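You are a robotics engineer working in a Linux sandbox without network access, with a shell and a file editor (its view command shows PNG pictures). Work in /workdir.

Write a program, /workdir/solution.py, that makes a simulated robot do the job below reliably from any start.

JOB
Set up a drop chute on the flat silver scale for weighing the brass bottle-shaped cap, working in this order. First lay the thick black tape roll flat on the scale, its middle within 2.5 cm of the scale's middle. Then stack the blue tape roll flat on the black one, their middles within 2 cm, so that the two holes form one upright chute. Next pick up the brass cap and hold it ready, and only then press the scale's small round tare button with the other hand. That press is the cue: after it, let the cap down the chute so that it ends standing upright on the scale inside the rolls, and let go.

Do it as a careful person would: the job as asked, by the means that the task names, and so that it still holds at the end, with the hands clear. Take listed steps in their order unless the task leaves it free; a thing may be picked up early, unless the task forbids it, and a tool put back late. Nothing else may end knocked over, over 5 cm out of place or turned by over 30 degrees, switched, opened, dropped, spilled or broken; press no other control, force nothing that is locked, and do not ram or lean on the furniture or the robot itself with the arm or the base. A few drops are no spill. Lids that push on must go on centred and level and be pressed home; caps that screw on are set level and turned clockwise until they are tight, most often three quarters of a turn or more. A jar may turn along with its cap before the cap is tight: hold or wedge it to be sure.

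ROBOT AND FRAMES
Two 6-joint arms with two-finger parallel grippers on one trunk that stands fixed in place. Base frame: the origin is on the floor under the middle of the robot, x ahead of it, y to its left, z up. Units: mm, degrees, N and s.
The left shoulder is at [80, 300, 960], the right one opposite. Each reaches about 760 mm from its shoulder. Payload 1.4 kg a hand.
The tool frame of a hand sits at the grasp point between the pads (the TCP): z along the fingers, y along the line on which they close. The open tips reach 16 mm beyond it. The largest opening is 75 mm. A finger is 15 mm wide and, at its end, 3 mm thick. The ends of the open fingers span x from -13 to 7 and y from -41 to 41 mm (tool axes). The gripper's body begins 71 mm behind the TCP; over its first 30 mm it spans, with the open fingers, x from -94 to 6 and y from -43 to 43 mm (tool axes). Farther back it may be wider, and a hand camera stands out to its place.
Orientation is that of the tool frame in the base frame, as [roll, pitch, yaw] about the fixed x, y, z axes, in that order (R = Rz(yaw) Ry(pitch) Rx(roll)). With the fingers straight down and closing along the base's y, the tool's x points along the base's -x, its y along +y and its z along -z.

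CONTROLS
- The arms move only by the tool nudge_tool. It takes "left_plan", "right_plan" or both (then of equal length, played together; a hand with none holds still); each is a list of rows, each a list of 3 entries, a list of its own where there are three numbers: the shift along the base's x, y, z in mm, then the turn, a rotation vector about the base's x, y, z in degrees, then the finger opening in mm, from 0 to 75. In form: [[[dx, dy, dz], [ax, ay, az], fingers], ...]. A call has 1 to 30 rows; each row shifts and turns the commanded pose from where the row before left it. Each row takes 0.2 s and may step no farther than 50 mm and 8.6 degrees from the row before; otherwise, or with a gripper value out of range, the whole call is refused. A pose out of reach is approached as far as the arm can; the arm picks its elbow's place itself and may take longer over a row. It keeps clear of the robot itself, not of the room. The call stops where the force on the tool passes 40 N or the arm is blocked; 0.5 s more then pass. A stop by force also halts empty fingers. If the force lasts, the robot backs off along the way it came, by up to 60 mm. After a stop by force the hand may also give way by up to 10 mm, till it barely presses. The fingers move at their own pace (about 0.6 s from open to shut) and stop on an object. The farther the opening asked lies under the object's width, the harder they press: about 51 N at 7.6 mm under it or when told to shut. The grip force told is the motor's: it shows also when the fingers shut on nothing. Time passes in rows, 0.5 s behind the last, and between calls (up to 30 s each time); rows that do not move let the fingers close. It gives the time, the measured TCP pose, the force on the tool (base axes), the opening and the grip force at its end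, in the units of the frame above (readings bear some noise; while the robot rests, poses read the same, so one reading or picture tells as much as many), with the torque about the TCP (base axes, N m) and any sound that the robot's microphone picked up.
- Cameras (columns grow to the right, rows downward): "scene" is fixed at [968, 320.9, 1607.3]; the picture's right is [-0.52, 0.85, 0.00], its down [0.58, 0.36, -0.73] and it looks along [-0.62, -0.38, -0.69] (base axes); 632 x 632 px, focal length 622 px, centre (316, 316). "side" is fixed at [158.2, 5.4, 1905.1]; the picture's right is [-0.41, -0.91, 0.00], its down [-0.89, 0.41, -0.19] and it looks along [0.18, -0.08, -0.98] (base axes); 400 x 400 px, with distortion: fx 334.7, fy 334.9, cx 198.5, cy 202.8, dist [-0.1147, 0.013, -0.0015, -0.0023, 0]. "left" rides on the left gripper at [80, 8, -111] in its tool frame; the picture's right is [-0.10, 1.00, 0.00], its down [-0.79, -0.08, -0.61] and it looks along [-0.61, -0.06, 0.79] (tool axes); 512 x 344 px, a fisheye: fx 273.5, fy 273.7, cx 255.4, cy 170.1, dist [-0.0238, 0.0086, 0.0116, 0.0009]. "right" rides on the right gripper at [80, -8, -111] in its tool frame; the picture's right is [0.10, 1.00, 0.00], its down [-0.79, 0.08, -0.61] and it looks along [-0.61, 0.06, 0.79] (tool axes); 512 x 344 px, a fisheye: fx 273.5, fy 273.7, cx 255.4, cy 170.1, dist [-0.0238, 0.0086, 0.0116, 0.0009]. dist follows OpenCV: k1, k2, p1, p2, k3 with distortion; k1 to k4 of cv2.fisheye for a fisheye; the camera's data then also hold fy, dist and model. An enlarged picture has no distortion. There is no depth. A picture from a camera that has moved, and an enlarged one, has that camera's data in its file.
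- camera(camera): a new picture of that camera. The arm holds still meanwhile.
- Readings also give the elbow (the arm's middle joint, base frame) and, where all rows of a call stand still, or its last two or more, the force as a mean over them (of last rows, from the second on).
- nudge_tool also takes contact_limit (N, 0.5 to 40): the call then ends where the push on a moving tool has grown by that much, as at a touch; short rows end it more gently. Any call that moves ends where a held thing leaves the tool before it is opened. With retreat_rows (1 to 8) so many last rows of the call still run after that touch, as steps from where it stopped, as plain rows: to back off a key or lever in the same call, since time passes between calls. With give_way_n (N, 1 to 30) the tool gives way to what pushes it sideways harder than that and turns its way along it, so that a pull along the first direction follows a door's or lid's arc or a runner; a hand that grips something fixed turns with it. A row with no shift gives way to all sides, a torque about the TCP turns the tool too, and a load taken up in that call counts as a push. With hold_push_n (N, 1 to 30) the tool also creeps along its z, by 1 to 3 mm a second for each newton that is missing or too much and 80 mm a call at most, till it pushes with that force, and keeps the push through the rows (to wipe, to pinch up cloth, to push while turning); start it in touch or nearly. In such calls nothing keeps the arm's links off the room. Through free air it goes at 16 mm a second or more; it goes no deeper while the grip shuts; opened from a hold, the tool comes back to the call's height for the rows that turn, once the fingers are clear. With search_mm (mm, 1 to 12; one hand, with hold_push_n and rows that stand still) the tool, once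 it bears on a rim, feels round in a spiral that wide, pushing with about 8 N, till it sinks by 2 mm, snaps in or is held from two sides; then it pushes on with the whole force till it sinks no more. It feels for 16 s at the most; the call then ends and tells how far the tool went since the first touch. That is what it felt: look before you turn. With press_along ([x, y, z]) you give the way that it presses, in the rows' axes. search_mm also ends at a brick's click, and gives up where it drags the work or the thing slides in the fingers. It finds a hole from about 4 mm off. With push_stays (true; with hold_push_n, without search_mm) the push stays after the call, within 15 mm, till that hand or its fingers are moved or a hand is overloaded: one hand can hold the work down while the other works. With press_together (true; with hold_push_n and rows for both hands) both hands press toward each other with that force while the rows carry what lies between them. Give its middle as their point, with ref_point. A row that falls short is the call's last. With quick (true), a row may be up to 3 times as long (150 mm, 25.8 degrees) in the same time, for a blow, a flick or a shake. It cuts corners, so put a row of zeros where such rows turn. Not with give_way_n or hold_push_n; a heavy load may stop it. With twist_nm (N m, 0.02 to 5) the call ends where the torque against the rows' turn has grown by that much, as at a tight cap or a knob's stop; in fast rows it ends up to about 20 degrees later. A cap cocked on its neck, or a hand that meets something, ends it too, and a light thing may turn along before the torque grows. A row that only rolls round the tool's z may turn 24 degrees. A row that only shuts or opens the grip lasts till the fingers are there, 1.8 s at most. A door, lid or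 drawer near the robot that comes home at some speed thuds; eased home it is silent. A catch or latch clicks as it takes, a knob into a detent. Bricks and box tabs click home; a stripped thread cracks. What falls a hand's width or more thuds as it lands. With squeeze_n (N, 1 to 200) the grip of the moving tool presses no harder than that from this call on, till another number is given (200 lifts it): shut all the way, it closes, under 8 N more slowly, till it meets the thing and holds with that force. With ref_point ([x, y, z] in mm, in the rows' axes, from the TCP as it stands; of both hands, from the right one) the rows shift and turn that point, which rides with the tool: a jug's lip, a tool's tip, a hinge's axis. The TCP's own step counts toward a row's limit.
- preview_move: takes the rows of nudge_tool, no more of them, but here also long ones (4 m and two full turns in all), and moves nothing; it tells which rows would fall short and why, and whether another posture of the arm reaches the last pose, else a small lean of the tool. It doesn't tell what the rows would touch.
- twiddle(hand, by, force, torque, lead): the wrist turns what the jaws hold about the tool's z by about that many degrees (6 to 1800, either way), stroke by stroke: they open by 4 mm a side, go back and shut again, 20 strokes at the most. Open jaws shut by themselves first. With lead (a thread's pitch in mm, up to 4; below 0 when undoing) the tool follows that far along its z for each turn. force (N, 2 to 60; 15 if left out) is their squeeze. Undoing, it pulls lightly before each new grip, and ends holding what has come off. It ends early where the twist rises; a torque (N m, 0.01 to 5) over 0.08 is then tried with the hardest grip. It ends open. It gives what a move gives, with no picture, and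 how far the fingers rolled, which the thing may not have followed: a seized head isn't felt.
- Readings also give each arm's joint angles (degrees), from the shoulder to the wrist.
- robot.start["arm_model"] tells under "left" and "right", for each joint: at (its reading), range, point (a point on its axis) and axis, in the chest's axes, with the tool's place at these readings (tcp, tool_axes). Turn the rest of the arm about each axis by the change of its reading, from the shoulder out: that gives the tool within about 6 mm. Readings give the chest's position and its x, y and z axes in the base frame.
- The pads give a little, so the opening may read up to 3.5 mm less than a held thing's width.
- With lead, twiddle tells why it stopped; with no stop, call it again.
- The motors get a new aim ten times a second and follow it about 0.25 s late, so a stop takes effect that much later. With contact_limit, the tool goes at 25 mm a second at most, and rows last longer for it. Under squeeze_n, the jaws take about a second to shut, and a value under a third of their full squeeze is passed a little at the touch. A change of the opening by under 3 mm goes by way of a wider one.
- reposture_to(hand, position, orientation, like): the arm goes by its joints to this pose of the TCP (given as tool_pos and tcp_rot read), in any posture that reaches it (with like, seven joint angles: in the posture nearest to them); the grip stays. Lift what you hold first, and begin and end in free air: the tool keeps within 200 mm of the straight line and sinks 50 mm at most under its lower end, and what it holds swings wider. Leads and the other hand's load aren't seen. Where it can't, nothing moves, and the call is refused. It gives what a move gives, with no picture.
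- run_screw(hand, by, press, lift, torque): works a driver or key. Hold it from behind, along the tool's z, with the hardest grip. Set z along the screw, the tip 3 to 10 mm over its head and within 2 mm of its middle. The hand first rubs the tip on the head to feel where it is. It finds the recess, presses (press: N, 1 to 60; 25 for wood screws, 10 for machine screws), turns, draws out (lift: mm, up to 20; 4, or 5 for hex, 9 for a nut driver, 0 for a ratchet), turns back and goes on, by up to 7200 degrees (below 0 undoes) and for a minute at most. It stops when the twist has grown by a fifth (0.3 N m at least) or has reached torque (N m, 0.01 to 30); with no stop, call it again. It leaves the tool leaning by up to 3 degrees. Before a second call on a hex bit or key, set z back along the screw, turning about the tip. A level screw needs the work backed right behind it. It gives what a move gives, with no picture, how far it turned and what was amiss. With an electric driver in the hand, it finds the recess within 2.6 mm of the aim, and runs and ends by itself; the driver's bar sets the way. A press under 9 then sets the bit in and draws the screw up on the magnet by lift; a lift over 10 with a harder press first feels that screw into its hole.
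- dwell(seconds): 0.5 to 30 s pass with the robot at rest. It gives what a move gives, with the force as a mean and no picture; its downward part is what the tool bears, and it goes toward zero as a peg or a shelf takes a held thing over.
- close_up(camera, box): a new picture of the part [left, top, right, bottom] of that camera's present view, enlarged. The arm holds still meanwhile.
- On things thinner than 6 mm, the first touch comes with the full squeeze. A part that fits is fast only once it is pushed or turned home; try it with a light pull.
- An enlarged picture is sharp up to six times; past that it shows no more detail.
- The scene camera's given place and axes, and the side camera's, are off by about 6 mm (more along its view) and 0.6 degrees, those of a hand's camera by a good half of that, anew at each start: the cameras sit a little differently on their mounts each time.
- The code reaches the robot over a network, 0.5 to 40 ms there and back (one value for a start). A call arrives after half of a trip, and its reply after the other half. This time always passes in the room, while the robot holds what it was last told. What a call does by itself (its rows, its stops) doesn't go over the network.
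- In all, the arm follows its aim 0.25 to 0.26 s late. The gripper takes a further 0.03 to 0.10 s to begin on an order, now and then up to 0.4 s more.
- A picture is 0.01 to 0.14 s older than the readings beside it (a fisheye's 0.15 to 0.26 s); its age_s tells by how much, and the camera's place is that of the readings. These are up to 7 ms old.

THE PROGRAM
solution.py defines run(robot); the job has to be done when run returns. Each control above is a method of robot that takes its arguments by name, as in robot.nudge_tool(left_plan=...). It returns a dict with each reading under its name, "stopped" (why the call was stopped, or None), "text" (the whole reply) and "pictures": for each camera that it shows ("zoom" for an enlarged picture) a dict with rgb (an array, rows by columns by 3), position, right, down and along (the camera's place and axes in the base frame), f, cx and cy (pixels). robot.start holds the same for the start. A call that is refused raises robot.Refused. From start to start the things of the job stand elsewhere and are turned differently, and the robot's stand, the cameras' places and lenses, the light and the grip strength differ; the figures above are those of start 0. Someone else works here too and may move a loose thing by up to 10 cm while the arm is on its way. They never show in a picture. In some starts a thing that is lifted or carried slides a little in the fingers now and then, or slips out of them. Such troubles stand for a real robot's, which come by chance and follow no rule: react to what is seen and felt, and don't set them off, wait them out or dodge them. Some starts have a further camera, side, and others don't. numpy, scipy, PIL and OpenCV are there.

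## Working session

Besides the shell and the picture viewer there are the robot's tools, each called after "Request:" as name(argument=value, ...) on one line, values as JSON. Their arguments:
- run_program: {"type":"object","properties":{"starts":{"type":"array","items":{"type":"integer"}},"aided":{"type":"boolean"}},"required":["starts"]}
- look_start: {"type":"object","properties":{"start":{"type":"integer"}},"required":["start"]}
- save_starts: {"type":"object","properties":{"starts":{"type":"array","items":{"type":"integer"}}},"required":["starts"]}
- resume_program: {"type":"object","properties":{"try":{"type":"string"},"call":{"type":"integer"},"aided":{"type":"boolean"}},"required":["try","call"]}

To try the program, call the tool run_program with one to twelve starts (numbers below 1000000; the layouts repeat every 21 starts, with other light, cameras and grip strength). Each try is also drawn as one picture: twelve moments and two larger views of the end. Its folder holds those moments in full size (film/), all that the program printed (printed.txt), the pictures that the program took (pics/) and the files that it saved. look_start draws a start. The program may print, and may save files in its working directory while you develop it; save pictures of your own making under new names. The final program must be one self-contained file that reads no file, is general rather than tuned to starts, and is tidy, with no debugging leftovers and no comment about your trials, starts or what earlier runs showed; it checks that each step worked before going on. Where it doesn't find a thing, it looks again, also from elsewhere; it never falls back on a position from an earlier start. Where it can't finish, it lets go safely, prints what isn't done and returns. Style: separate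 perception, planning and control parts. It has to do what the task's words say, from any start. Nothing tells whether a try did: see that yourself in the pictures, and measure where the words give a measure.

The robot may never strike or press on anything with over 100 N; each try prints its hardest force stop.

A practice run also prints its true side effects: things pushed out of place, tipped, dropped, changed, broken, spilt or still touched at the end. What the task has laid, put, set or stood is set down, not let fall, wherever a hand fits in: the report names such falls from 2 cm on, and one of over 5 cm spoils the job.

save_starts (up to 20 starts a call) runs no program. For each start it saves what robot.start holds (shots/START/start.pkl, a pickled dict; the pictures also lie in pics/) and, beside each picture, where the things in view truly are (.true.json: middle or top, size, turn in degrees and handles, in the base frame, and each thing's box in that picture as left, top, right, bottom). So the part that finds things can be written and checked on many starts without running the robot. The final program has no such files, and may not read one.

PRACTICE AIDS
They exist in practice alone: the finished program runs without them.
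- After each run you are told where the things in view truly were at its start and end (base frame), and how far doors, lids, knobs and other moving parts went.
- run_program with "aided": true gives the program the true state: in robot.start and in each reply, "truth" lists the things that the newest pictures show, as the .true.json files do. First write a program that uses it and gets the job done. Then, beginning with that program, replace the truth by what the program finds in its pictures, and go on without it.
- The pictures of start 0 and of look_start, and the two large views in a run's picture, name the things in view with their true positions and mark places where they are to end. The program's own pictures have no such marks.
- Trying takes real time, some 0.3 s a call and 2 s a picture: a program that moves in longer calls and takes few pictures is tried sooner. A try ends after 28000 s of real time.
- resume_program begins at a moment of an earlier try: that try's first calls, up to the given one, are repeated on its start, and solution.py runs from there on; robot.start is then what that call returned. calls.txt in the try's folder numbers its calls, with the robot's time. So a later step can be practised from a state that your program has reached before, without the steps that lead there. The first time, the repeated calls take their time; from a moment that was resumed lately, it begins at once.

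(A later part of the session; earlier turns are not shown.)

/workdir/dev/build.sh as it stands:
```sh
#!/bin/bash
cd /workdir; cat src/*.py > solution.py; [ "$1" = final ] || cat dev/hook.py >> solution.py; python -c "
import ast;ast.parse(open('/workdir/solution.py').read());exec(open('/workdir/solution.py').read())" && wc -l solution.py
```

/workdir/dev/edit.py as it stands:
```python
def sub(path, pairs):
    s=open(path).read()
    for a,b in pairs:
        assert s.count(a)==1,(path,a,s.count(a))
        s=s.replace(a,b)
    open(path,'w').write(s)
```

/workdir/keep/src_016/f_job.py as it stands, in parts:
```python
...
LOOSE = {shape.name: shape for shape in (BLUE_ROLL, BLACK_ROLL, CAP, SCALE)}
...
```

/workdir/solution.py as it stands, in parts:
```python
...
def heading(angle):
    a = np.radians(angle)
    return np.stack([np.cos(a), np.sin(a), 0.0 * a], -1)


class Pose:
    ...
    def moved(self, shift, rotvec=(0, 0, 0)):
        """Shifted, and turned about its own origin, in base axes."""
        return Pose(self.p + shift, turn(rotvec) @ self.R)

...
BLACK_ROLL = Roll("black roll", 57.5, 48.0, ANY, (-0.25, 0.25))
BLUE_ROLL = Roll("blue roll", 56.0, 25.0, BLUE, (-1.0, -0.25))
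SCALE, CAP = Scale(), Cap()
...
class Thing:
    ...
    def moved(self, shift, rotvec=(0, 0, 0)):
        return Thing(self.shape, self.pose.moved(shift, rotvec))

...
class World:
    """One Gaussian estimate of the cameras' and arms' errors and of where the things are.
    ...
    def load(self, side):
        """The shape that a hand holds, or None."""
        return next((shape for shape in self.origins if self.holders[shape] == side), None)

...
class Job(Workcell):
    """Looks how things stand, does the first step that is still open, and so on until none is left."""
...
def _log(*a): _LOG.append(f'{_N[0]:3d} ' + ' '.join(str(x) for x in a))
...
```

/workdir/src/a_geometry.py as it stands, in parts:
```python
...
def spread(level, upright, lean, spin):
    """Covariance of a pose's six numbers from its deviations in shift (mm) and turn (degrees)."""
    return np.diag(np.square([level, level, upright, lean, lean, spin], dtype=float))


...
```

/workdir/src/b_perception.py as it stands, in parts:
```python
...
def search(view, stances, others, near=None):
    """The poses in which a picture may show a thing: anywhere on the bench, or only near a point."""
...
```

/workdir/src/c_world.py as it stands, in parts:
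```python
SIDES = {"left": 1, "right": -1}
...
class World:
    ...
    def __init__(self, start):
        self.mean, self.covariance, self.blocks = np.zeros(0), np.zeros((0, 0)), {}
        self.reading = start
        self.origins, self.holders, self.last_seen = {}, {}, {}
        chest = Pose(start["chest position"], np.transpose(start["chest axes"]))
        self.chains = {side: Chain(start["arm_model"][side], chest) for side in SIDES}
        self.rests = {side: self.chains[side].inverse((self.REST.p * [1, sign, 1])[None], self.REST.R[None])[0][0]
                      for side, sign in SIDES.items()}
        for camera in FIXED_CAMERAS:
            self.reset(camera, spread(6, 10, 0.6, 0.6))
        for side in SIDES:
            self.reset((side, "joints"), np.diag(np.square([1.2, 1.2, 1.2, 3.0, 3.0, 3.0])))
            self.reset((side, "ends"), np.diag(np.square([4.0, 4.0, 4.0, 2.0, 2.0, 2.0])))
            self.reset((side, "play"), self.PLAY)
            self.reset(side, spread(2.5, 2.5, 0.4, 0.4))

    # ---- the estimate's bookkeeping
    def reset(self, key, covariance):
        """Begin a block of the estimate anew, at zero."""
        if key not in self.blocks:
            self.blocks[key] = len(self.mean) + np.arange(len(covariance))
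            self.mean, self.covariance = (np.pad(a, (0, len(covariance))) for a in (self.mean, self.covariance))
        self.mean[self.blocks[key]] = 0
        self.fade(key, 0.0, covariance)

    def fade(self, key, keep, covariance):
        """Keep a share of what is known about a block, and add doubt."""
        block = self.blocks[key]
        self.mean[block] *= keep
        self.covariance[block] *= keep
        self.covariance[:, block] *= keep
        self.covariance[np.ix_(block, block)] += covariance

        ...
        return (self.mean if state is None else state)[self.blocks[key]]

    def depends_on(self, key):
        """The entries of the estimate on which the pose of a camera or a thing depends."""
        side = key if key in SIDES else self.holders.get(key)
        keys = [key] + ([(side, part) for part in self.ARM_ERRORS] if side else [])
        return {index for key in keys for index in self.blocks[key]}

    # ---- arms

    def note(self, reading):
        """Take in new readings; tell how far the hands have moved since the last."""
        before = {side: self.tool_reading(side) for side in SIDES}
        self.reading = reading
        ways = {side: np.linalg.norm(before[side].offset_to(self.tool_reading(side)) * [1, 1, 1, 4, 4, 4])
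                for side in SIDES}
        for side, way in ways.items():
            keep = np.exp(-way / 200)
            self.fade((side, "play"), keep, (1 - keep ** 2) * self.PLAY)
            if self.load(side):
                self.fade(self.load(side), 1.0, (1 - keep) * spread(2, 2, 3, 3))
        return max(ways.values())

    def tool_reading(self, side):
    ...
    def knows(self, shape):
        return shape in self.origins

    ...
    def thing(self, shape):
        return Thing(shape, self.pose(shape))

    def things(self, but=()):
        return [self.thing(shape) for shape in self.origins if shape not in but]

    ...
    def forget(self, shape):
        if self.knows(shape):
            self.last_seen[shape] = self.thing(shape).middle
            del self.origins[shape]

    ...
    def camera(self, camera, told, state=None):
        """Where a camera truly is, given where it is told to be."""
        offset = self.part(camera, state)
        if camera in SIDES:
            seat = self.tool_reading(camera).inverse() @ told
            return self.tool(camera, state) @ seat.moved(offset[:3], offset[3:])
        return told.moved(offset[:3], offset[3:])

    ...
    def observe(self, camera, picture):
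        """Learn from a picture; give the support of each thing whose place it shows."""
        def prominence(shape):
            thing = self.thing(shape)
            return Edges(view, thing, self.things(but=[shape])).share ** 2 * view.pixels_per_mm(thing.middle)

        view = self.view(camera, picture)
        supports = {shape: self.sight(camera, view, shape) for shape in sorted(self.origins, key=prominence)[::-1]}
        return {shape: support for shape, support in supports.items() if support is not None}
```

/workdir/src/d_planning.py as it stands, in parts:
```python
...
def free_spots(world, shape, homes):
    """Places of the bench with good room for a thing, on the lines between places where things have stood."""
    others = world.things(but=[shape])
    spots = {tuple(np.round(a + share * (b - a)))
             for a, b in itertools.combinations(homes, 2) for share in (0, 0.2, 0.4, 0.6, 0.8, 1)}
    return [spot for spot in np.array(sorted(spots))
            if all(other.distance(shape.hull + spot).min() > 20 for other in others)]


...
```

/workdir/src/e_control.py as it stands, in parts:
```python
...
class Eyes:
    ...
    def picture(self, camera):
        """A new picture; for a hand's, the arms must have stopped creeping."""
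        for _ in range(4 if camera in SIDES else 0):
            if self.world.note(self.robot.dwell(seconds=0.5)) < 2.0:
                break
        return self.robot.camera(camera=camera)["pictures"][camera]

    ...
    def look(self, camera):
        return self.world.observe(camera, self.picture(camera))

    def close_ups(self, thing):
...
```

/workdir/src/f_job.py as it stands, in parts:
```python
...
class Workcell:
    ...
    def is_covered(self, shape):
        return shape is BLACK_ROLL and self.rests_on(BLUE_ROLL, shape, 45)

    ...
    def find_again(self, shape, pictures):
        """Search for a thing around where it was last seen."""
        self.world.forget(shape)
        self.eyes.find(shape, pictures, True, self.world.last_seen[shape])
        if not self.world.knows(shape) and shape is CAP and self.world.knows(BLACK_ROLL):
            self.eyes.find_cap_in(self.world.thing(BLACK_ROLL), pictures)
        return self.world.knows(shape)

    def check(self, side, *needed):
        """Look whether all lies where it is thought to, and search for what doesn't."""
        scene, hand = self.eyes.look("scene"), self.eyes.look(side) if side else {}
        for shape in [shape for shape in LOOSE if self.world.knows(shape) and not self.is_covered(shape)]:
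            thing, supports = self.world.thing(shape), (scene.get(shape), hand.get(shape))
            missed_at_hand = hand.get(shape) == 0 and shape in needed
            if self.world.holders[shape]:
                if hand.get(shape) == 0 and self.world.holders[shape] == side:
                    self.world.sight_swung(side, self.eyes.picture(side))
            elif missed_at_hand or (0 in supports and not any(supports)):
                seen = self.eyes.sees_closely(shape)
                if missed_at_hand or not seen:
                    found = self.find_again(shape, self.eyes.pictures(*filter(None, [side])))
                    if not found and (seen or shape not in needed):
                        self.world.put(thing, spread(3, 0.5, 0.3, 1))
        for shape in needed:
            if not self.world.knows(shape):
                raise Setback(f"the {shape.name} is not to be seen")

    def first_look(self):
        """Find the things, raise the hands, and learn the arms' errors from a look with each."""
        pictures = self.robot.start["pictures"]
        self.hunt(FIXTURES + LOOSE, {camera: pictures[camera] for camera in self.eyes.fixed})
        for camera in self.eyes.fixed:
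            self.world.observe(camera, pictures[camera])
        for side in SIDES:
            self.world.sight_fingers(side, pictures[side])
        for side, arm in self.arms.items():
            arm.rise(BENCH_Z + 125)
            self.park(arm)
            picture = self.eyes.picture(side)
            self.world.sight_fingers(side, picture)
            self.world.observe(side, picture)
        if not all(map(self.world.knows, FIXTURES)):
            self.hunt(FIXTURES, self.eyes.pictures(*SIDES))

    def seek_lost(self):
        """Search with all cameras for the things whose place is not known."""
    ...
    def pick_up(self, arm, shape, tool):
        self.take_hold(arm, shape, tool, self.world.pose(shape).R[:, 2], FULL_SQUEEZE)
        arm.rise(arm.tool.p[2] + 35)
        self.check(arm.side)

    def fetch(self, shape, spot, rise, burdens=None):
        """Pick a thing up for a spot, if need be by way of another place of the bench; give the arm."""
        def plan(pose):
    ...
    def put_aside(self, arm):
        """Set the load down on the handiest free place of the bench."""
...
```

View /workdir/runs/029_start6/film.png

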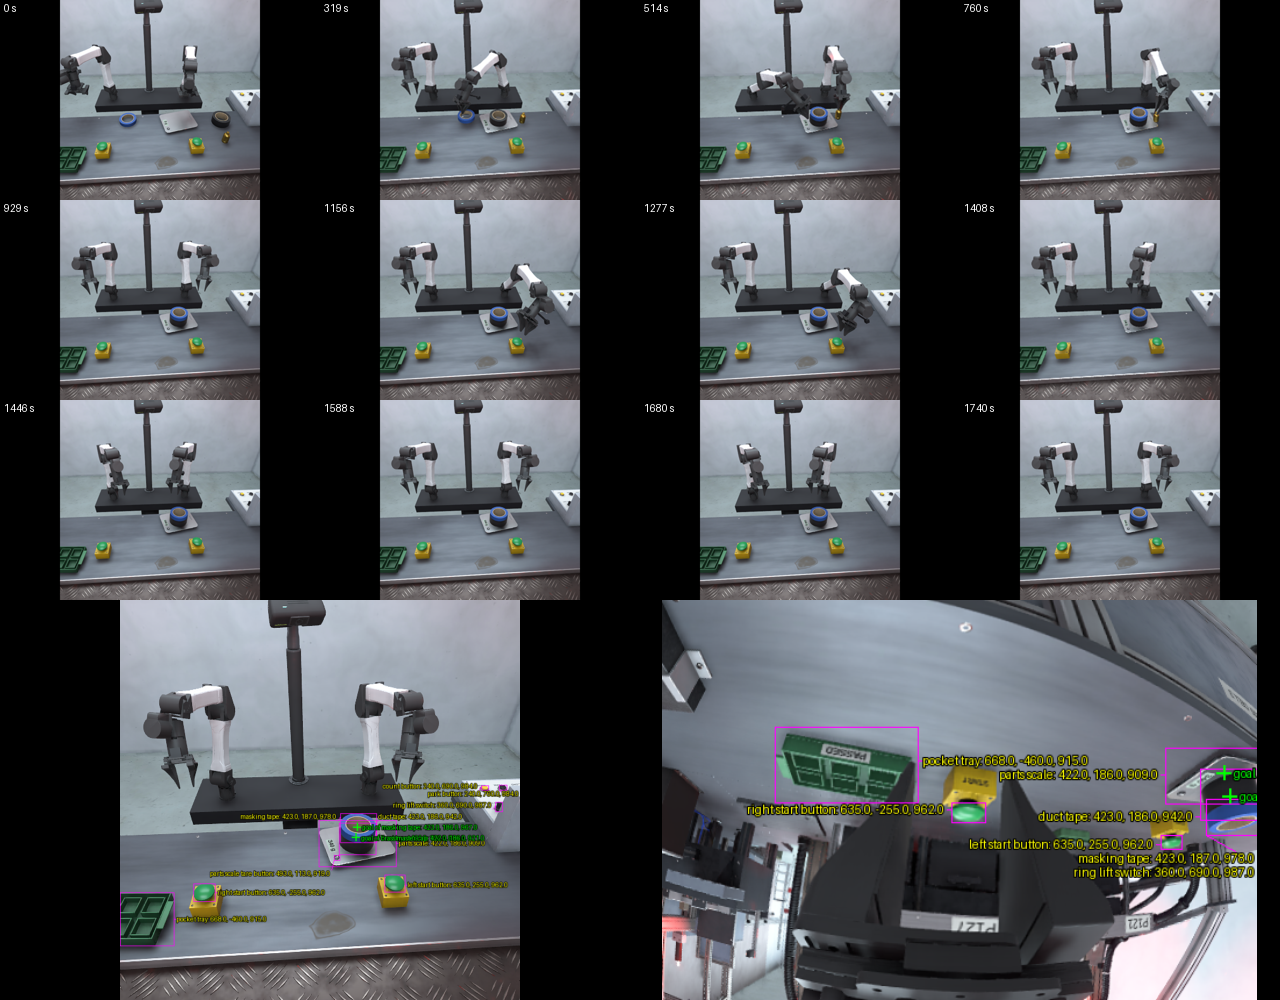

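```bash
cd /workdir && cat > /tmp/miss.py <<'EOF'
import re,glob,collections,sys
C=collections.Counter(); allm=[]; big=[]
for f in sorted(sum([glob.glob(f'runs/{r}_start*/log.txt') for r in sys.argv[1:]],[])):
    L=[l for l in open(f) if ' LOOK ' in l]
    for l in L:
        cam=l.split()[2]; zoom='zoom' in l
        S=dict(re.findall(r' (b0|b1|blu|bla|bra|sca):([0-9.]+)',l))
        for k,v in S.items():
            key=('hand' if cam in('left','right') else cam+('z' if zoom else ''),k[:3] if k[0:2] not in('b0','b1') else 'btn')
            C[key+('n',)]+=1; C[key+('miss',)]+=float(v)==0
        if cam in('left','right'):
            miss=[k for k,v in S.items() if float(v)==0]
            if len(miss)>=2: allm.append((f[5:-8],l.strip()[:120]))
            c=[float(x) for x in re.search(r'corr \[(.*)\]',l).group(1).split()]
            if sum(x*x for x in c[:3])**.5>15: big.append((f[5:-8],l.strip()[:130]))
for k in sorted({k[:2] for k in C}): print(k,C[k+('miss',)],'/',C[k+('n',)])
print('multi-miss'); [print(*a) for a in allm]
print('big corr'); [print(*a) for a in big]
EOF
python /tmp/miss.py 019 021 026
```

```text
('hand', 'bla') 13 / 458
('hand', 'blu') 5 / 587
('hand', 'bra') 1 / 500
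('hand', 'btn') 11 / 1019
('hand', 'sca') 0 / 397
('scene', 'bla') 17 / 508
('scene', 'blu') 12 / 652
('scene', 'bra') 9 / 657
('scene', 'btn') 0 / 1138
('scene', 'sca') 0 / 651
('scenez', 'bla') 5 / 5
('scenez', 'blu') 3 / 11
('scenez', 'bra') 2 / 4
('scenez', 'btn') 0 / 1
('scenez', 'sca') 0 / 6
('side', 'bla') 0 / 20
('side', 'blu') 1 / 20
('side', 'bra') 2 / 20
('side', 'btn') 0 / 40
('side', 'sca') 0 / 20
('sidez', 'bla') 1 / 7
('sidez', 'blu') 2 / 9
('sidez', 'bra') 3 / 4
('sidez', 'btn') 0 / 1
('sidez', 'sca') 0 / 6
multi-miss
019_start52 20 LOOK right   b0:0.00 bla:0.00 bra:0.81 corr [-2.9 1.0 -1.9 -0.1 0.2 0.2]
big corr
```

```bash
cd /workdir && grep -n "last_seen" src/*.py && cat > /tmp/e.py <<'EOF'
import sys; sys.path.insert(0,'dev')
from edit import sub
sub('src/c_world.py', [
("""        for side in SIDES:
            self.reset((side, "joints"), np.diag(np.square([1.2, 1.2, 1.2, 3.0, 3.0, 3.0])))
            self.reset((side, "ends"), np.diag(np.square([4.0, 4.0, 4.0, 2.0, 2.0, 2.0])))
            self.reset((side, "play"), self.PLAY)
            self.reset(side, spread(2.5, 2.5, 0.4, 0.4))
""", """        for side in SIDES:
            self.reset_arm(side)
            self.reset(side, spread(2.5, 2.5, 0.4, 0.4))
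"""),
("""    # ---- arms

""", """    # ---- arms

    def reset_arm(self, side):
        self.reset((side, "joints"), np.diag(np.square([1.2, 1.2, 1.2, 3.0, 3.0, 3.0])))
        self.reset((side, "ends"), np.diag(np.square([4.0, 4.0, 4.0, 2.0, 2.0, 2.0])))
        self.reset((side, "play"), self.PLAY)

"""),
("            self.last_seen[shape] = self.thing(shape).middle\n", "            self.last_seen[shape] = self.thing(shape)\n"),
("""        return {shape: support for shape, support in supports.items() if support is not None}
""", """        return {shape: support for shape, support in supports.items() if support is not None}

    def observe_at_hand(self, side, picture):
        \"\"\"The same for a hand's camera.  If nothing is where it should be, try learning the arm's errors anew.\"\"\"
        def standing(supports):
            return [support for shape, support in supports.items() if not self.holders[shape]]

        supports = self.observe(side, picture)
        if len(standing(supports)) > 1 and not any(standing(supports)):
            before = self.mean.copy(), self.covariance.copy()
            self.reset_arm(side)
            anew = self.observe(side, picture)
            if np.count_nonzero(standing(anew)) > 1:
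                return anew
            self.mean, self.covariance = before
        return supports
"""),
])
sub('src/e_control.py', [
("""        return self.world.observe(camera, self.picture(camera))
""", """        observe = self.world.observe_at_hand if camera in SIDES else self.world.observe
        return observe(camera, self.picture(camera))
"""),
])
sub('src/d_planning.py', [
("""    others = world.things(but=[shape])
    spots =""", """    others = world.things(but=[shape]) + [thing for lost, thing in world.last_seen.items() if not world.knows(lost)]
    spots ="""),
])
sub('src/f_job.py', [
("self.world.last_seen[shape])", "self.world.last_seen[shape].middle)"),
("""        scene, hand = self.eyes.look("scene"), self.eyes.look(side) if side else {}
        for shape in [shape for shape in LOOSE if self.world.knows(shape) and not self.is_covered(shape)]:
            thing,""", """        shapes = [shape for shape in LOOSE if self.world.knows(shape) and not self.is_covered(shape)]
        scene = self.eyes.look("scene")
        for shape in shapes:            # what may have been moved must not be taken for an error of the arm
            if scene.get(shape) == 0 and not self.world.holders[shape]:
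                self.world.fade(shape, 1.0, spread(25, 0, 0, 5))
        hand = self.eyes.look(side) if side else {}
        for shape in shapes:
            thing,"""),
("""                self.check(arm.side)
                self.put_aside(arm)
""", """                self.check(arm.side)
                self.seek_lost()
                self.put_aside(arm)
"""),
("            self.world.observe(side, picture)\n", "            self.world.observe_at_hand(side, picture)\n"),
])
EOF
python /tmp/e.py && dev/build.sh && sed -n '/def check/,/def first_look/p' src/f_job.py
```

```text
src/c_world.py:33:        self.origins, self.holders, self.last_seen = {}, {}, {}
src/c_world.py:172:            self.last_seen[shape] = self.thing(shape).middle
src/f_job.py:41:        self.eyes.find(shape, pictures, True, self.world.last_seen[shape])
src/f_job.py:87:                if shape in self.world.last_seen:
1983 solution.py
    def check(self, side, *needed):
        """Look whether all lies where it is thought to, and search for what doesn't."""
        shapes = [shape for shape in LOOSE if self.world.knows(shape) and not self.is_covered(shape)]
        scene = self.eyes.look("scene")
        for shape in shapes:            # what may have been moved must not be taken for an error of the arm
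            if scene.get(shape) == 0 and not self.world.holders[shape]:
                self.world.fade(shape, 1.0, spread(25, 0, 0, 5))
        hand = self.eyes.look(side) if side else {}
        for shape in shapes:
            thing, supports = self.world.thing(shape), (scene.get(shape), hand.get(shape))
            missed_at_hand = hand.get(shape) == 0 and shape in needed
            if self.world.holders[shape]:
                if hand.get(shape) == 0 and self.world.holders[shape] == side:
                    self.world.sight_swung(side, self.eyes.picture(side))
            elif missed_at_hand or (0 in supports and not any(supports)):
                seen = self.eyes.sees_closely(shape)
                if missed_at_hand or not seen:
                    found = self.find_again(shape, self.eyes.pictures(*filter(None, [side])))
                    if not found and (seen or shape not in needed):
                        self.world.put(thing, spread(3, 0.5, 0.3, 1))
        for shape in needed:
            if not self.world.knows(shape):
                raise Setback(f"the {shape.name} is not to be seen")

    def first_look(self):
```

```bash
cd /workdir && cat > dev/belief2.py <<'EOF'


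# ---- development scenario: a wrong belief about the thing to be picked, unseen by the scene camera
import os as _os
_dice = np.random.default_rng(int.from_bytes(_os.urandom(4), 'little'))
_LEFT = {BLACK_ROLL, BLUE_ROLL, CAP}; _BLIND = {}
_check = Job.check
def _shifted(self, side, *needed):
    w = self.world
    for s in needed:
        if side and s in _LEFT and not w.load(side):
            _LEFT.discard(s)
            shift = _dice.uniform(15, 42) * heading(_dice.uniform(0, 360))
            w.origins[s] = w.origins[s].moved(shift); blind = _dice.random() < 0.6
            if blind: _BLIND[s] = 2
            print('SHIFT', s.name, shift.round(), blind); _log('!! SHIFT', s.name, shift.round(), blind)
    return _check(self, side, *needed)
Job.check = _shifted
_sight = World.sight
def _blind(self, camera, view, shape):
    if camera == 'scene' and _BLIND.get(shape):
        _BLIND[shape] -= 1; return None
    return _sight(self, camera, view, shape)
World.sight = _blind
EOF
dev/build.sh && cat dev/belief2.py >> solution.py && python -m py_compile solution.py && echo ok
```

```text
1983 solution.py
ok
```

Request:
run_program(starts=[2,6,12,13,18,20])

```text
start 2: the program ran to its end; ended at 262 s after 171 calls; force stops 0; side effects: none; picture: runs/030_start2/film.png
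truly, at the start (base frame, mm): duct tape middle [453.0, 164.0, 924.0], turned 94.0 degrees; parts scale middle [518.0, -100.0, 909.0], turned -82.0 degrees; masking tape middle [516.0, -300.0, 912.0], turned -94.0 degrees; brass master cap middle [655.0, 129.0, 939.0], turned -138.0 degrees; parts scale tare button middle [440.0, -166.0, 919.0], slid to -0.0 (shut 0.0, open 2.0); left start button middle [685.0, 255.0, 962.0], slid to -0.0 (shut 0.0, open 4.0); right start button middle [685.0, -255.0, 962.0], slid to -0.0 (shut 0.0, open 4.0); count button middle [290.0, 690.0, 984.0], slid to -0.0 (shut 0.0, open 4.0); ring lift switch middle [410.0, 690.0, 987.0], turned to 0.0 degrees (shut 0.0, open 60.0); pocket tray middle [718.0, -460.0, 915.0], turned -93.0 degrees
truly, at the end (base frame, mm): duct tape middle [518.0, -103.0, 942.0], turned 74.0 degrees; parts scale middle [518.0, -100.0, 909.0], turned -82.0 degrees; masking tape middle [516.0, -103.0, 978.0], turned -70.0 degrees; brass master cap middle [518.0, -104.0, 957.0], turned -164.0 degrees; parts scale tare button middle [440.0, -166.0, 919.0], slid to -0.0 (shut 0.0, open 2.0); count button middle [290.0, 690.0, 984.0], slid to -0.0 (shut 0.0, open 4.0); ring lift switch middle [410.0, 690.0, 987.0], turned to 0.0 degrees (shut 0.0, open 60.0); gauge plunger middle [445.0, -740.0, 1152.0], slid to -0.0 (shut 0.0, open 32.0); park button middle [290.0, 760.0, 984.0], slid to -0.0 (shut 0.0, open 4.0); left start button middle [685.0, 255.0, 962.0], slid to -0.0 (shut 0.0, open 4.0); right start button middle [685.0, -255.0, 962.0], slid to -0.0 (shut 0.0, open 4.0)
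truly, parts that move: parts scale tare button slides from 0 (shut) to 2 (open) mm: -0 at the start, -0 to 2 on the way, -0 at the end; left start button slides from 0 (shut) to 4 (open) mm: -0 at the start, -0 to -0 on the way, -0 at the end; right start button slides from 0 (shut) to 4 (open) mm: -0 at the start, -0 to -0 on the way, -0 at the end; count button slides from 0 (shut) to 4 (open) mm: -0 at the start, -0 to -0 on the way, -0 at the end; ring lift switch turns from 0 (shut) to 60 (open) degrees: 0 at the start, 0 to 0 on the way, 0 at the end; park button slides from 0 (shut) to 4 (open) mm: -0 at the start, -0 to -0 on the way, -0 at the end; gauge plunger slides from 0 (shut) to 32 (open) mm: -0 at the start, -0 to -0 on the way, -0 at the end
SHIFT black roll [-11.  11.   0.] False
SHIFT blue roll [17.  2.  0.] True
SHIFT brass cap [31. -5.  0.] True
Done: the cap stands upright in the chute on the tared scale.
calls 171 real 296

start 6: the program ran to its end; ended at 244 s after 163 calls; force stops 0; side effects: none; picture: runs/030_start6/film.png
truly, at the start (base frame, mm): duct tape middle [433.0, 470.0, 924.0], turned 135.0 degrees; parts scale middle [421.0, 186.0, 909.0], turned 12.0 degrees; masking tape middle [389.0, -147.0, 912.0], turned 158.0 degrees; brass master cap middle [594.0, 440.0, 939.0], turned -38.0 degrees; parts scale tare button middle [493.0, 113.0, 919.0], slid to -0.0 (shut 0.0, open 2.0); gauge plunger middle [395.0, -740.0, 1152.0], slid to -0.0 (shut 0.0, open 32.0); left start button middle [635.0, 255.0, 962.0], slid to -0.0 (shut 0.0, open 4.0); count button middle [240.0, 690.0, 984.0], slid to -0.0 (shut 0.0, open 4.0); ring lift switch middle [360.0, 690.0, 987.0], turned to 0.0 degrees (shut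 0.0, open 60.0)
truly, at the end (base frame, mm): duct tape middle [421.0, 186.0, 942.0], turned 89.0 degrees; parts scale middle [421.0, 186.0, 909.0], turned 12.0 degrees; masking tape middle [422.0, 185.0, 978.0], turned -167.0 degrees; brass master cap middle [422.0, 185.0, 957.0], turned -70.0 degrees; parts scale tare button middle [493.0, 113.0, 919.0], slid to -0.0 (shut 0.0, open 2.0); count button middle [240.0, 690.0, 984.0], slid to -0.0 (shut 0.0, open 4.0); ring lift switch middle [360.0, 690.0, 987.0], turned to 0.0 degrees (shut 0.0, open 60.0); left start button middle [635.0, 255.0, 962.0], slid to -0.0 (shut 0.0, open 4.0); right start button middle [635.0, -255.0, 962.0], slid to -0.0 (shut 0.0, open 4.0); gauge plunger middle [395.0, -740.0, 1152.0], slid to -0.0 (shut 0.0, open 32.0); park button middle [240.0, 760.0, 984.0], slid to -0.0 (shut 0.0, open 4.0); pocket tray middle [668.0, -460.0, 915.0], turned -93.0 degrees; red light switch middle [360.0, 790.0, 987.0], turned to 60.0 degrees (shut 0.0, open 60.0)
truly, parts that move: parts scale tare button slides from 0 (shut) to 2 (open) mm: -0 at the start, -0 to 2 on the way, -0 at the end; gauge plunger slides from 0 (shut) to 32 (open) mm: -0 at the start, -0 to -0 on the way, -0 at the end; left start button slides from 0 (shut) to 4 (open) mm: -0 at the start, -0 to -0 on the way, -0 at the end; count button slides from 0 (shut) to 4 (open) mm: -0 at the start, -0 to -0 on the way, -0 at the end; ring lift switch turns from 0 (shut) to 60 (open) degrees: 0 at the start, 0 to 0 on the way, 0 at the end; park button slides from 0 (shut) to 4 (open) mm: -0 at the start, -0 to -0 on the way, -0 at the end; red light switch turns from 0 (shut) to 60 (open) degrees: 60 at the start, 60 to 60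 on the way, 60 at the end; right start button slides from 0 (shut) to 4 (open) mm: -0 at the start, -0 to -0 on the way, -0 at the end
SHIFT black roll [ 23. -30.   0.] False
SHIFT blue roll [ 8. 36.  0.] True
SHIFT brass cap [27. -3.  0.] True
Done: the cap stands upright in the chute on the tared scale.
calls 163 real 276

start 12: the program ran to its end; ended at 279 s after 175 calls; force stops 0; side effects: none; picture: runs/030_start12/film.png
truly, at the start (base frame, mm): duct tape middle [476.0, 373.0, 924.0], turned 109.0 degrees; parts scale middle [495.0, 107.0, 909.0], turned -178.0 degrees; masking tape middle [542.0, -84.0, 912.0], turned -2.0 degrees; brass master cap middle [676.0, 201.0, 939.0], turned 28.0 degrees; parts scale tare button middle [437.0, 191.0, 919.0], slid to -0.0 (shut 0.0, open 2.0); count button middle [290.0, 690.0, 984.0], slid to -0.0 (shut 0.0, open 4.0); ring lift switch middle [410.0, 690.0, 987.0], turned to 0.0 degrees (shut 0.0, open 60.0); red light switch middle [410.0, 790.0, 987.0], turned to 60.0 degrees (shut 0.0, open 60.0); right start button middle [685.0, -255.0, 962.0], slid to -0.0 (shut 0.0, open 4.0); pocket tray middle [718.0, -460.0, 915.0], turned -93.0 degrees
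truly, at the end (base frame, mm): duct tape middle [496.0, 105.0, 942.0], turned 72.0 degrees; parts scale middle [495.0, 107.0, 909.0], turned -178.0 degrees; masking tape middle [496.0, 108.0, 978.0], turned 6.0 degrees; brass master cap middle [496.0, 107.0, 957.0], turned 26.0 degrees; parts scale tare button middle [437.0, 191.0, 919.0], slid to -0.0 (shut 0.0, open 2.0); count button middle [290.0, 690.0, 984.0], slid to -0.0 (shut 0.0, open 4.0); ring lift switch middle [410.0, 690.0, 987.0], turned to 0.0 degrees (shut 0.0, open 60.0); gauge plunger middle [445.0, -740.0, 1152.0], slid to -0.0 (shut 0.0, open 32.0); right start button middle [685.0, -255.0, 962.0], slid to -0.0 (shut 0.0, open 4.0); left start button middle [685.0, 255.0, 962.0], slid to -0.0 (shut 0.0, open 4.0)
truly, parts that move: parts scale tare button slides from 0 (shut) to 2 (open) mm: -0 at the start, -0 to 2 on the way, -0 at the end; count button slides from 0 (shut) to 4 (open) mm: -0 at the start, -0 to -0 on the way, -0 at the end; ring lift switch turns from 0 (shut) to 60 (open) degrees: 0 at the start, 0 to 0 on the way, 0 at the end; red light switch turns from 0 (shut) to 60 (open) degrees: 60 at the start, 60 to 60 on the way, 60 at the end; right start button slides from 0 (shut) to 4 (open) mm: -0 at the start, -0 to -0 on the way, -0 at the end; left start button slides from 0 (shut) to 4 (open) mm: -0 at the start, -0 to -0 on the way, -0 at the end; gauge plunger slides from 0 (shut) to 32 (open) mm: -0 at the start, -0 to -0 on the way, -0 at the end; park button slides from 0 (shut) to 4 (open) mm: -0 at the start, -0 to -0 on the way, -0 at the end
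SHIFT black roll [-28.  31.   0.] True
SHIFT blue roll [-6. 36.  0.] True
SHIFT brass cap [-21.  -1.   0.] True
Setback: the brass cap has moved.
Setback: the brass cap has moved.
Done: the cap stands upright in the chute on the tared scale.
calls 175 real 302

start 13: the program ran to its end; ended at 329 s after 216 calls; force stops 0; side effects: none; picture: runs/030_start13/film.png
truly, at the start (base frame, mm): duct tape middle [534.0, 384.0, 924.0], turned -138.0 degrees; parts scale middle [411.0, 35.0, 909.0], turned -178.0 degrees; masking tape middle [517.0, -178.0, 912.0], turned 172.0 degrees; brass master cap middle [699.0, 146.0, 939.0], turned -122.0 degrees; parts scale tare button middle [353.0, 119.0, 919.0], slid to -0.0 (shut 0.0, open 2.0); gauge plunger middle [395.0, -590.0, 1152.0], slid to -0.0 (shut 0.0, open 32.0); count button middle [240.0, 840.0, 984.0], slid to -0.0 (shut 0.0, open 4.0); ring lift switch middle [360.0, 840.0, 987.0], turned to 0.0 degrees (shut 0.0, open 60.0); park button middle [240.0, 910.0, 984.0], slid to -0.0 (shut 0.0, open 4.0); left start button middle [635.0, 405.0, 962.0], slid to -0.0 (shut 0.0, open 4.0)
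truly, at the end (base frame, mm): duct tape middle [411.0, 34.0, 942.0], turned -177.0 degrees; parts scale middle [411.0, 35.0, 909.0], turned -178.0 degrees; masking tape middle [412.0, 37.0, 978.0], turned -161.0 degrees; brass master cap middle [413.0, 34.0, 957.0], turned -145.0 degrees; parts scale tare button middle [353.0, 119.0, 919.0], slid to -0.0 (shut 0.0, open 2.0); gauge plunger middle [395.0, -590.0, 1152.0], slid to -0.0 (shut 0.0, open 32.0); left start button middle [635.0, 405.0, 962.0], slid to -0.0 (shut 0.0, open 4.0); pocket tray middle [668.0, -310.0, 915.0], turned -93.0 degrees
truly, parts that move: parts scale tare button slides from 0 (shut) to 2 (open) mm: -0 at the start, -0 to 2 on the way, -0 at the end; gauge plunger slides from 0 (shut) to 32 (open) mm: -0 at the start, -0 to -0 on the way, -0 at the end; count button slides from 0 (shut) to 4 (open) mm: -0 at the start, -0 to -0 on the way, -0 at the end; ring lift switch turns from 0 (shut) to 60 (open) degrees: 0 at the start, 0 to 0 on the way, 0 at the end; park button slides from 0 (shut) to 4 (open) mm: -0 at the start, -0 to -0 on the way, -0 at the end; left start button slides from 0 (shut) to 4 (open) mm: -0 at the start, -0 to -0 on the way, -0 at the end; right start button slides from 0 (shut) to 4 (open) mm: -0 at the start, -0 to -0 on the way, -0 at the end
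SHIFT black roll [13. 24.  0.] True
Setback: the black roll has slipped out of the fingers.
SHIFT blue roll [-5. 27.  0.] True
SHIFT brass cap [  0. -27.   0.] False
Done: the cap stands upright in the chute on the tared scale.
calls 216 real 356

start 18: the program ran to its end; ended at 313 s after 200 calls; force stops 0; side effects: none; picture: runs/030_start18/film.png
truly, at the start (base frame, mm): duct tape middle [555.0, 302.0, 924.0], turned 126.0 degrees; parts scale middle [574.0, 51.0, 909.0], turned -29.0 degrees; masking tape middle [471.0, -310.0, 912.0], turned -159.0 degrees; brass master cap middle [769.0, 211.0, 939.0], turned 18.0 degrees; parts scale tare button middle [580.0, -51.0, 919.0], slid to -0.0 (shut 0.0, open 2.0); right start button middle [685.0, -255.0, 962.0], slid to -0.0 (shut 0.0, open 4.0); left start button middle [685.0, 255.0, 962.0], slid to -0.0 (shut 0.0, open 4.0); count button middle [290.0, 690.0, 984.0], slid to -0.0 (shut 0.0, open 4.0); ring lift switch middle [410.0, 690.0, 987.0], turned to 0.0 degrees (shut 0.0, open 60.0); pocket tray middle [718.0, -460.0, 915.0], turned -93.0 degrees
truly, at the end (base frame, mm): duct tape middle [572.0, 50.0, 942.0], turned 96.0 degrees; parts scale middle [574.0, 51.0, 909.0], turned -29.0 degrees; masking tape middle [573.0, 53.0, 978.0], turned -127.0 degrees; brass master cap middle [575.0, 51.0, 957.0], turned -10.0 degrees; parts scale tare button middle [580.0, -51.0, 919.0], slid to -0.0 (shut 0.0, open 2.0); count button middle [290.0, 690.0, 984.0], slid to -0.0 (shut 0.0, open 4.0); ring lift switch middle [410.0, 690.0, 987.0], turned to 0.0 degrees (shut 0.0, open 60.0); gauge plunger middle [445.0, -740.0, 1152.0], slid to -0.0 (shut 0.0, open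 32.0); right start button middle [685.0, -255.0, 962.0], slid to -0.0 (shut 0.0, open 4.0); left start button middle [685.0, 255.0, 962.0], slid to -0.0 (shut 0.0, open 4.0)
truly, parts that move: parts scale tare button slides from 0 (shut) to 2 (open) mm: -0 at the start, -0 to 2 on the way, -0 at the end; right start button slides from 0 (shut) to 4 (open) mm: -0 at the start, -0 to -0 on the way, -0 at the end; left start button slides from 0 (shut) to 4 (open) mm: -0 at the start, -0 to -0 on the way, -0 at the end; count button slides from 0 (shut) to 4 (open) mm: -0 at the start, -0 to -0 on the way, -0 at the end; ring lift switch turns from 0 (shut) to 60 (open) degrees: 0 at the start, 0 to 0 on the way, 0 at the end; gauge plunger slides from 0 (shut) to 32 (open) mm: -0 at the start, -0 to -0 on the way, -0 at the end
SHIFT black roll [  8. -32.   0.] False
SHIFT blue roll [ -3. -37.   0.] True
Setback: the blue roll has slipped out of the fingers.
SHIFT brass cap [-24. -32.   0.] True
Done: the cap stands upright in the chute on the tared scale.
calls 200 real 334

start 20: the program ran to its end; ended at 252 s after 167 calls; force stops 0; side effects: none; picture: runs/030_start20/film.png
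truly, at the start (base frame, mm): duct tape middle [433.0, 179.0, 924.0], turned 147.0 degrees; parts scale middle [465.0, -53.0, 909.0], turned -92.0 degrees; masking tape middle [502.0, -227.0, 912.0], turned 175.0 degrees; brass master cap middle [650.0, 94.0, 939.0], turned -101.0 degrees; parts scale tare button middle [377.0, -106.0, 919.0], slid to -0.0 (shut 0.0, open 2.0); gauge plunger middle [395.0, -590.0, 1152.0], slid to -0.0 (shut 0.0, open 32.0); left start button middle [635.0, 405.0, 962.0], slid to -0.0 (shut 0.0, open 4.0)
truly, at the end (base frame, mm): duct tape middle [465.0, -54.0, 942.0], turned 124.0 degrees; parts scale middle [465.0, -53.0, 909.0], turned -92.0 degrees; masking tape middle [465.0, -53.0, 978.0], turned -167.0 degrees; brass master cap middle [466.0, -54.0, 957.0], turned -123.0 degrees; parts scale tare button middle [378.0, -106.0, 919.0], slid to -0.0 (shut 0.0, open 2.0); gauge plunger middle [395.0, -590.0, 1152.0], slid to -0.0 (shut 0.0, open 32.0); left start button middle [635.0, 405.0, 962.0], slid to -0.0 (shut 0.0, open 4.0); pocket tray middle [668.0, -310.0, 915.0], turned -93.0 degrees; right start button middle [635.0, -105.0, 962.0], slid to -0.0 (shut 0.0, open 4.0)
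truly, parts that move: parts scale tare button slides from 0 (shut) to 2 (open) mm: -0 at the start, -0 to 2 on the way, -0 at the end; gauge plunger slides from 0 (shut) to 32 (open) mm: -0 at the start, -0 to -0 on the way, -0 at the end; left start button slides from 0 (shut) to 4 (open) mm: -0 at the start, -0 to -0 on the way, -0 at the end; right start button slides from 0 (shut) to 4 (open) mm: -0 at the start, -0 to -0 on the way, -0 at the end
SHIFT black roll [13. 25.  0.] True
SHIFT blue roll [-25.  19.   0.] True
SHIFT brass cap [25. -3.  0.] True
Done: the cap stands upright in the chute on the tared scale.
calls 167 real 295
```

```bash
cd /workdir && grep -h -A3 "SHIFT" runs/030_start*/log.txt | grep "SHIFT\|LOOK" | cut -c1-150 | head -70; echo; awk '/SHIFT brass/{f=1} f' runs/030_start12/log.txt | grep -v "^ *[0-9]* t[0-9]\|-- place\|-- pick\|-- touch" | cut -c1-150 | head -30
```

```text
 17 !! SHIFT black roll [-28.  31.   0.] True
 18 LOOK scene   b0:0.92 b1:0.92 blu:1.00 
 20 LOOK left   b0:0.89 bla:0.99>[26 -31 -0] bra:0.83 sca:0.85 corr [0.0 1.4 -1.1 -0.0 0.2 -0.1]
 60 !! SHIFT blue roll [-6. 36.  0.] True
 61 LOOK scene   b0:0.85 b1:0.92 bra:0.83 
 63 LOOK right   b0:0.91 b1:0.98 blu:0.97>[5 -36 -0] bla:0.94 bra:0.85 corr [3.2 -5.9 -4.0 -0.7 0.3 0.1]
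102 !! SHIFT brass cap [-21.  -1.   0.] True
103 LOOK scene   b0:0.83 b1:0.93 sca:0.93 
105 LOOK left   b1:0.88 corr [0.2 0.1 0.0 0.0 -0.0 0.1]
 15 !! SHIFT black roll [13. 24.  0.] True
 16 LOOK scene   b0:0.87 b1:0.91 blu:0.97 bra:0.90 sca:0.91 
 18 LOOK left   b1:1.00 bla:0.97>[-16 -24 -0] bra:0.99 corr [0.3 -1.8 -0.3 -0.3 0.2 -0.1]
 90 !! SHIFT blue roll [-5. 27.  0.] True
 91 LOOK scene   b0:0.89 b1:0.87 bra:0.90 sca:0.76 bla:0.94 
 93 LOOK right   b0:0.92 blu:0.95>[4 -27 -0] bra:0.97 corr [-0.4 -0.4 1.7 -0.2 0.0 0.1]
131 !! SHIFT brass cap [  0. -27.   0.] False
132 LOOK scene   b0:0.90 b1:0.88 blu:0.99 bra:0.00 sca:1.00 
134 LOOK left   bra:0.76>[2 26 0] corr [-0.1 -0.1 -0.2 0.0 0.0 0.0]
 17 !! SHIFT black roll [  8. -32.   0.] False
 18 LOOK scene   b0:1.00 b1:0.82 blu:0.99 bla:0.00 bra:0.80 sca:0.99 
 20 LOOK left   b0:0.93 b1:0.94 bla:0.98>[-7 31 -0] bra:0.84 sca:0.71 corr [0.3 1.4 -0.1 0.4 0.4 0.1]
 59 !! SHIFT blue roll [ -3. -37.   0.] True
 60 LOOK scene   b0:1.00 b1:0.83 bla:0.91 bra:0.80 sca:0.97 
 62 LOOK right   b1:0.94 blu:0.98>[2 37 0] corr [0.2 -3.0 -1.9 -0.3 0.3 -0.0]
126 !! SHIFT brass cap [-24. -32.   0.] True
127 LOOK scene   b0:1.00 b1:0.85 sca:0.96 blu:1.00 
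130 LOOK left   bra:0.00 corr [0.0 0.0 0.0 -0.0 0.0 0.0]
132 LOOK scene zoom  
 17 !! SHIFT black roll [-11.  11.   0.] False
 18 LOOK scene   b0:1.00 b1:0.88 blu:0.98 bla:0.00 bra:0.77 sca:0.90 
 20 LOOK left   b0:0.94 b1:0.95 bla:0.96>[12 -12 0] bra:0.86 sca:0.85 corr [-0.4 0.6 -2.3 0.2 0.3 -0.1]
 58 !! SHIFT blue roll [17.  2.  0.] True
 59 LOOK scene   b0:0.97 b1:0.87 bla:0.92 bra:0.77 sca:0.94 
 61 LOOK right   b1:0.00>[-4 -0 -0] blu:0.99>[-4 0 0] corr [8.9 5.8 -0.7 0.4 -0.3 -0.3]
 99 !! SHIFT brass cap [31. -5.  0.] True
100 LOOK scene   b0:0.90 b1:0.88 blu:1.00 sca:0.94 
102 LOOK left   b0:1.00 b1:0.88 bra:0.00 corr [0.3 -0.4 1.0 -0.1 -0.0 -0.0]
104 LOOK scene zoom  b0:1.00 
 15 !! SHIFT black roll [13. 25.  0.] True
 16 LOOK scene   b0:0.92 blu:0.98 bra:0.81 sca:0.92 
 18 LOOK left   b0:0.90 b1:0.97 blu:0.65 bla:0.97>[-12 -26 0] bra:0.79 sca:0.84 corr [0.3 -1.5 -2.4 -0.1 0.1 0.1]
 57 !! SHIFT blue roll [-25.  19.   0.] True
 58 LOOK scene   b0:0.89 bla:0.99 bra:0.75 sca:0.92 
 60 LOOK right   b0:0.92 blu:0.99>[25 -18 -0] bla:0.91 bra:0.93 sca:0.82 corr [0.2 -0.5 1.0 -0.3 0.3 0.1]
 97 !! SHIFT brass cap [25. -3.  0.] True
 98 LOOK scene   b0:0.93 blu:1.00 bla:0.74 sca:0.87 
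100 LOOK left   b0:0.94 bra:0.00 corr [0.1 -0.6 0.6 -0.1 0.0 0.1]
102 LOOK scene zoom  
 15 !! SHIFT black roll [ 23. -30.   0.] False
 16 LOOK scene   b0:0.97 b1:0.96 blu:0.98 bla:0.00 bra:0.90 sca:0.89 
 18 LOOK left   b0:0.94 bla:0.99>[-23 31 -0] bra:0.99 corr [-1.0 0.3 -0.4 -0.2 -0.1 0.0]
 56 !! SHIFT blue roll [ 8. 36.  0.] True
 57 LOOK scene   b0:0.98 b1:0.98 bla:0.96 bra:0.88 sca:0.81 
 59 LOOK left   b1:0.97 blu:0.99>[-9 -36 0] corr [0.1 0.2 -2.7 0.4 0.1 0.1]
 98 !! SHIFT brass cap [27. -3.  0.] True
 99 LOOK scene   b0:0.98 b1:0.98 blu:1.00 bla:0.66 sca:0.73 
101 LOOK left   b0:0.93 bra:0.00 corr [0.8 -0.4 1.2 -0.2 -0.1 0.1]
103 LOOK scene zoom  

102 !! SHIFT brass cap [-21.  -1.   0.] True
103 LOOK scene   b0:0.83 b1:0.93 sca:0.93 
105 LOOK left   b1:0.88 corr [0.2 0.1 0.0 0.0 -0.0 0.1]
105 !! take_hold left brass cap Mishap('the brass cap has moved')
105 == clear_hands
106 == survey
107 LOOK scene   b0:0.85 b1:0.92 
107 == take_hold left brass cap
109 LOOK scene   b0:0.85 b1:0.93 bra:0.00 sca:0.96 
111 LOOK left   b0:0.90 bra:0.82>[20 0 -0] corr [0.6 -0.3 1.1 -0.0 -0.1 -0.0]
111 !! take_hold left brass cap Mishap('the brass cap has moved')
111 == clear_hands
112 == survey
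113 LOOK scene   b0:0.87 b1:0.93 bra:0.76 
113 == take_hold left brass cap
115 LOOK scene   b0:0.84 b1:0.93 bra:0.87 sca:0.95 
117 LOOK left   b1:0.89 bra:0.91 corr [0.2 0.4 0.1 0.1 -0.1 0.0]
120 LOOK scene   b0:0.86 b1:0.92 sca:0.94 
122 LOOK left   b0:0.92 b1:0.91 bra:0.92 corr [0.4 -1.4 -0.0 0.0 0.1 -0.1]
125 LOOK left   b0:0.86 b1:0.96 bra:0.93 corr [0.1 -0.5 -0.7 0.0 0.1 -0.1]
128 LOOK scene   b0:0.84 b1:0.93 bra:- sca:0.96 
130 LOOK left   b0:0.82 b1:0.91 bra:0.92 corr [0.2 -0.3 -0.4 0.0 0.1 -0.0]
130 == press_tare left right
131 == hold_ready left right
134 LOOK scene   b1:0.91 bra:0.92 
136 LOOK right   b0:0.94 blu:0.83 bla:0.74 bra:- sca:0.70 corr [-2.0 -0.1 -2.2 -0.3 -0.2 0.2]
141 LOOK right   b0:0.90 blu:0.89 bla:0.63 bra:- sca:0.66 corr [0.4 0.0 -0.6 -0.0 -0.0 0.2]
146 LOOK right   b0:0.90 blu:0.90 bla:0.61 bra:- sca:0.59 corr [0.7 -0.8 -0.5 0.1 0.1 -0.1]
151 == set_down left blue roll
153 LOOK scene   b0:0.86 blu:0.98 bla:0.76 bra:- sca:0.97 
```

```bash
cd /workdir && ls && ls src dev keep && wc -l src/*.py && cat dev/build.sh && awk 'length>120 {print FILENAME": "FNR": "length}' src/*.py
```

```text
__pycache__
dev
keep
pics
runs
shots
solution.py
src
start0
dev:
base.py
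belief.py
belief2.py
build.sh
cal.pkl
cal.py
cal2.py
caponly.py
capz.py
common.py
dbg.py
det.py
dim.py
edit.py
ekf.py
fing.py
grips.py
hook.py
lib.py
lying.py
m0.png
m12.png
m18.png
m6.png
mont.py
plan.py
reach.py
refind.py
replay.py
resume.py
resume.sh
scen.py
scen.sh
summ.py
tune.py
tune2.py
tune3.py
v.png
v1.py
v2.py
z.py

keep:
src_016
src_019
src_022

src:
a_geometry.py
b_perception.py
c_world.py
d_planning.py
e_control.py
f_job.py
  442 src/a_geometry.py
  274 src/b_perception.py
  307 src/c_world.py
  249 src/d_planning.py
  196 src/e_control.py
  445 src/f_job.py
 1913 total
#!/bin/bash
cd /workdir; cat src/*.py > solution.py; [ "$1" = final ] || cat dev/hook.py >> solution.py; python -c "
import ast;ast.parse(open('/workdir/solution.py').read());exec(open('/workdir/solution.py').read())" && wc -l solution.py
```

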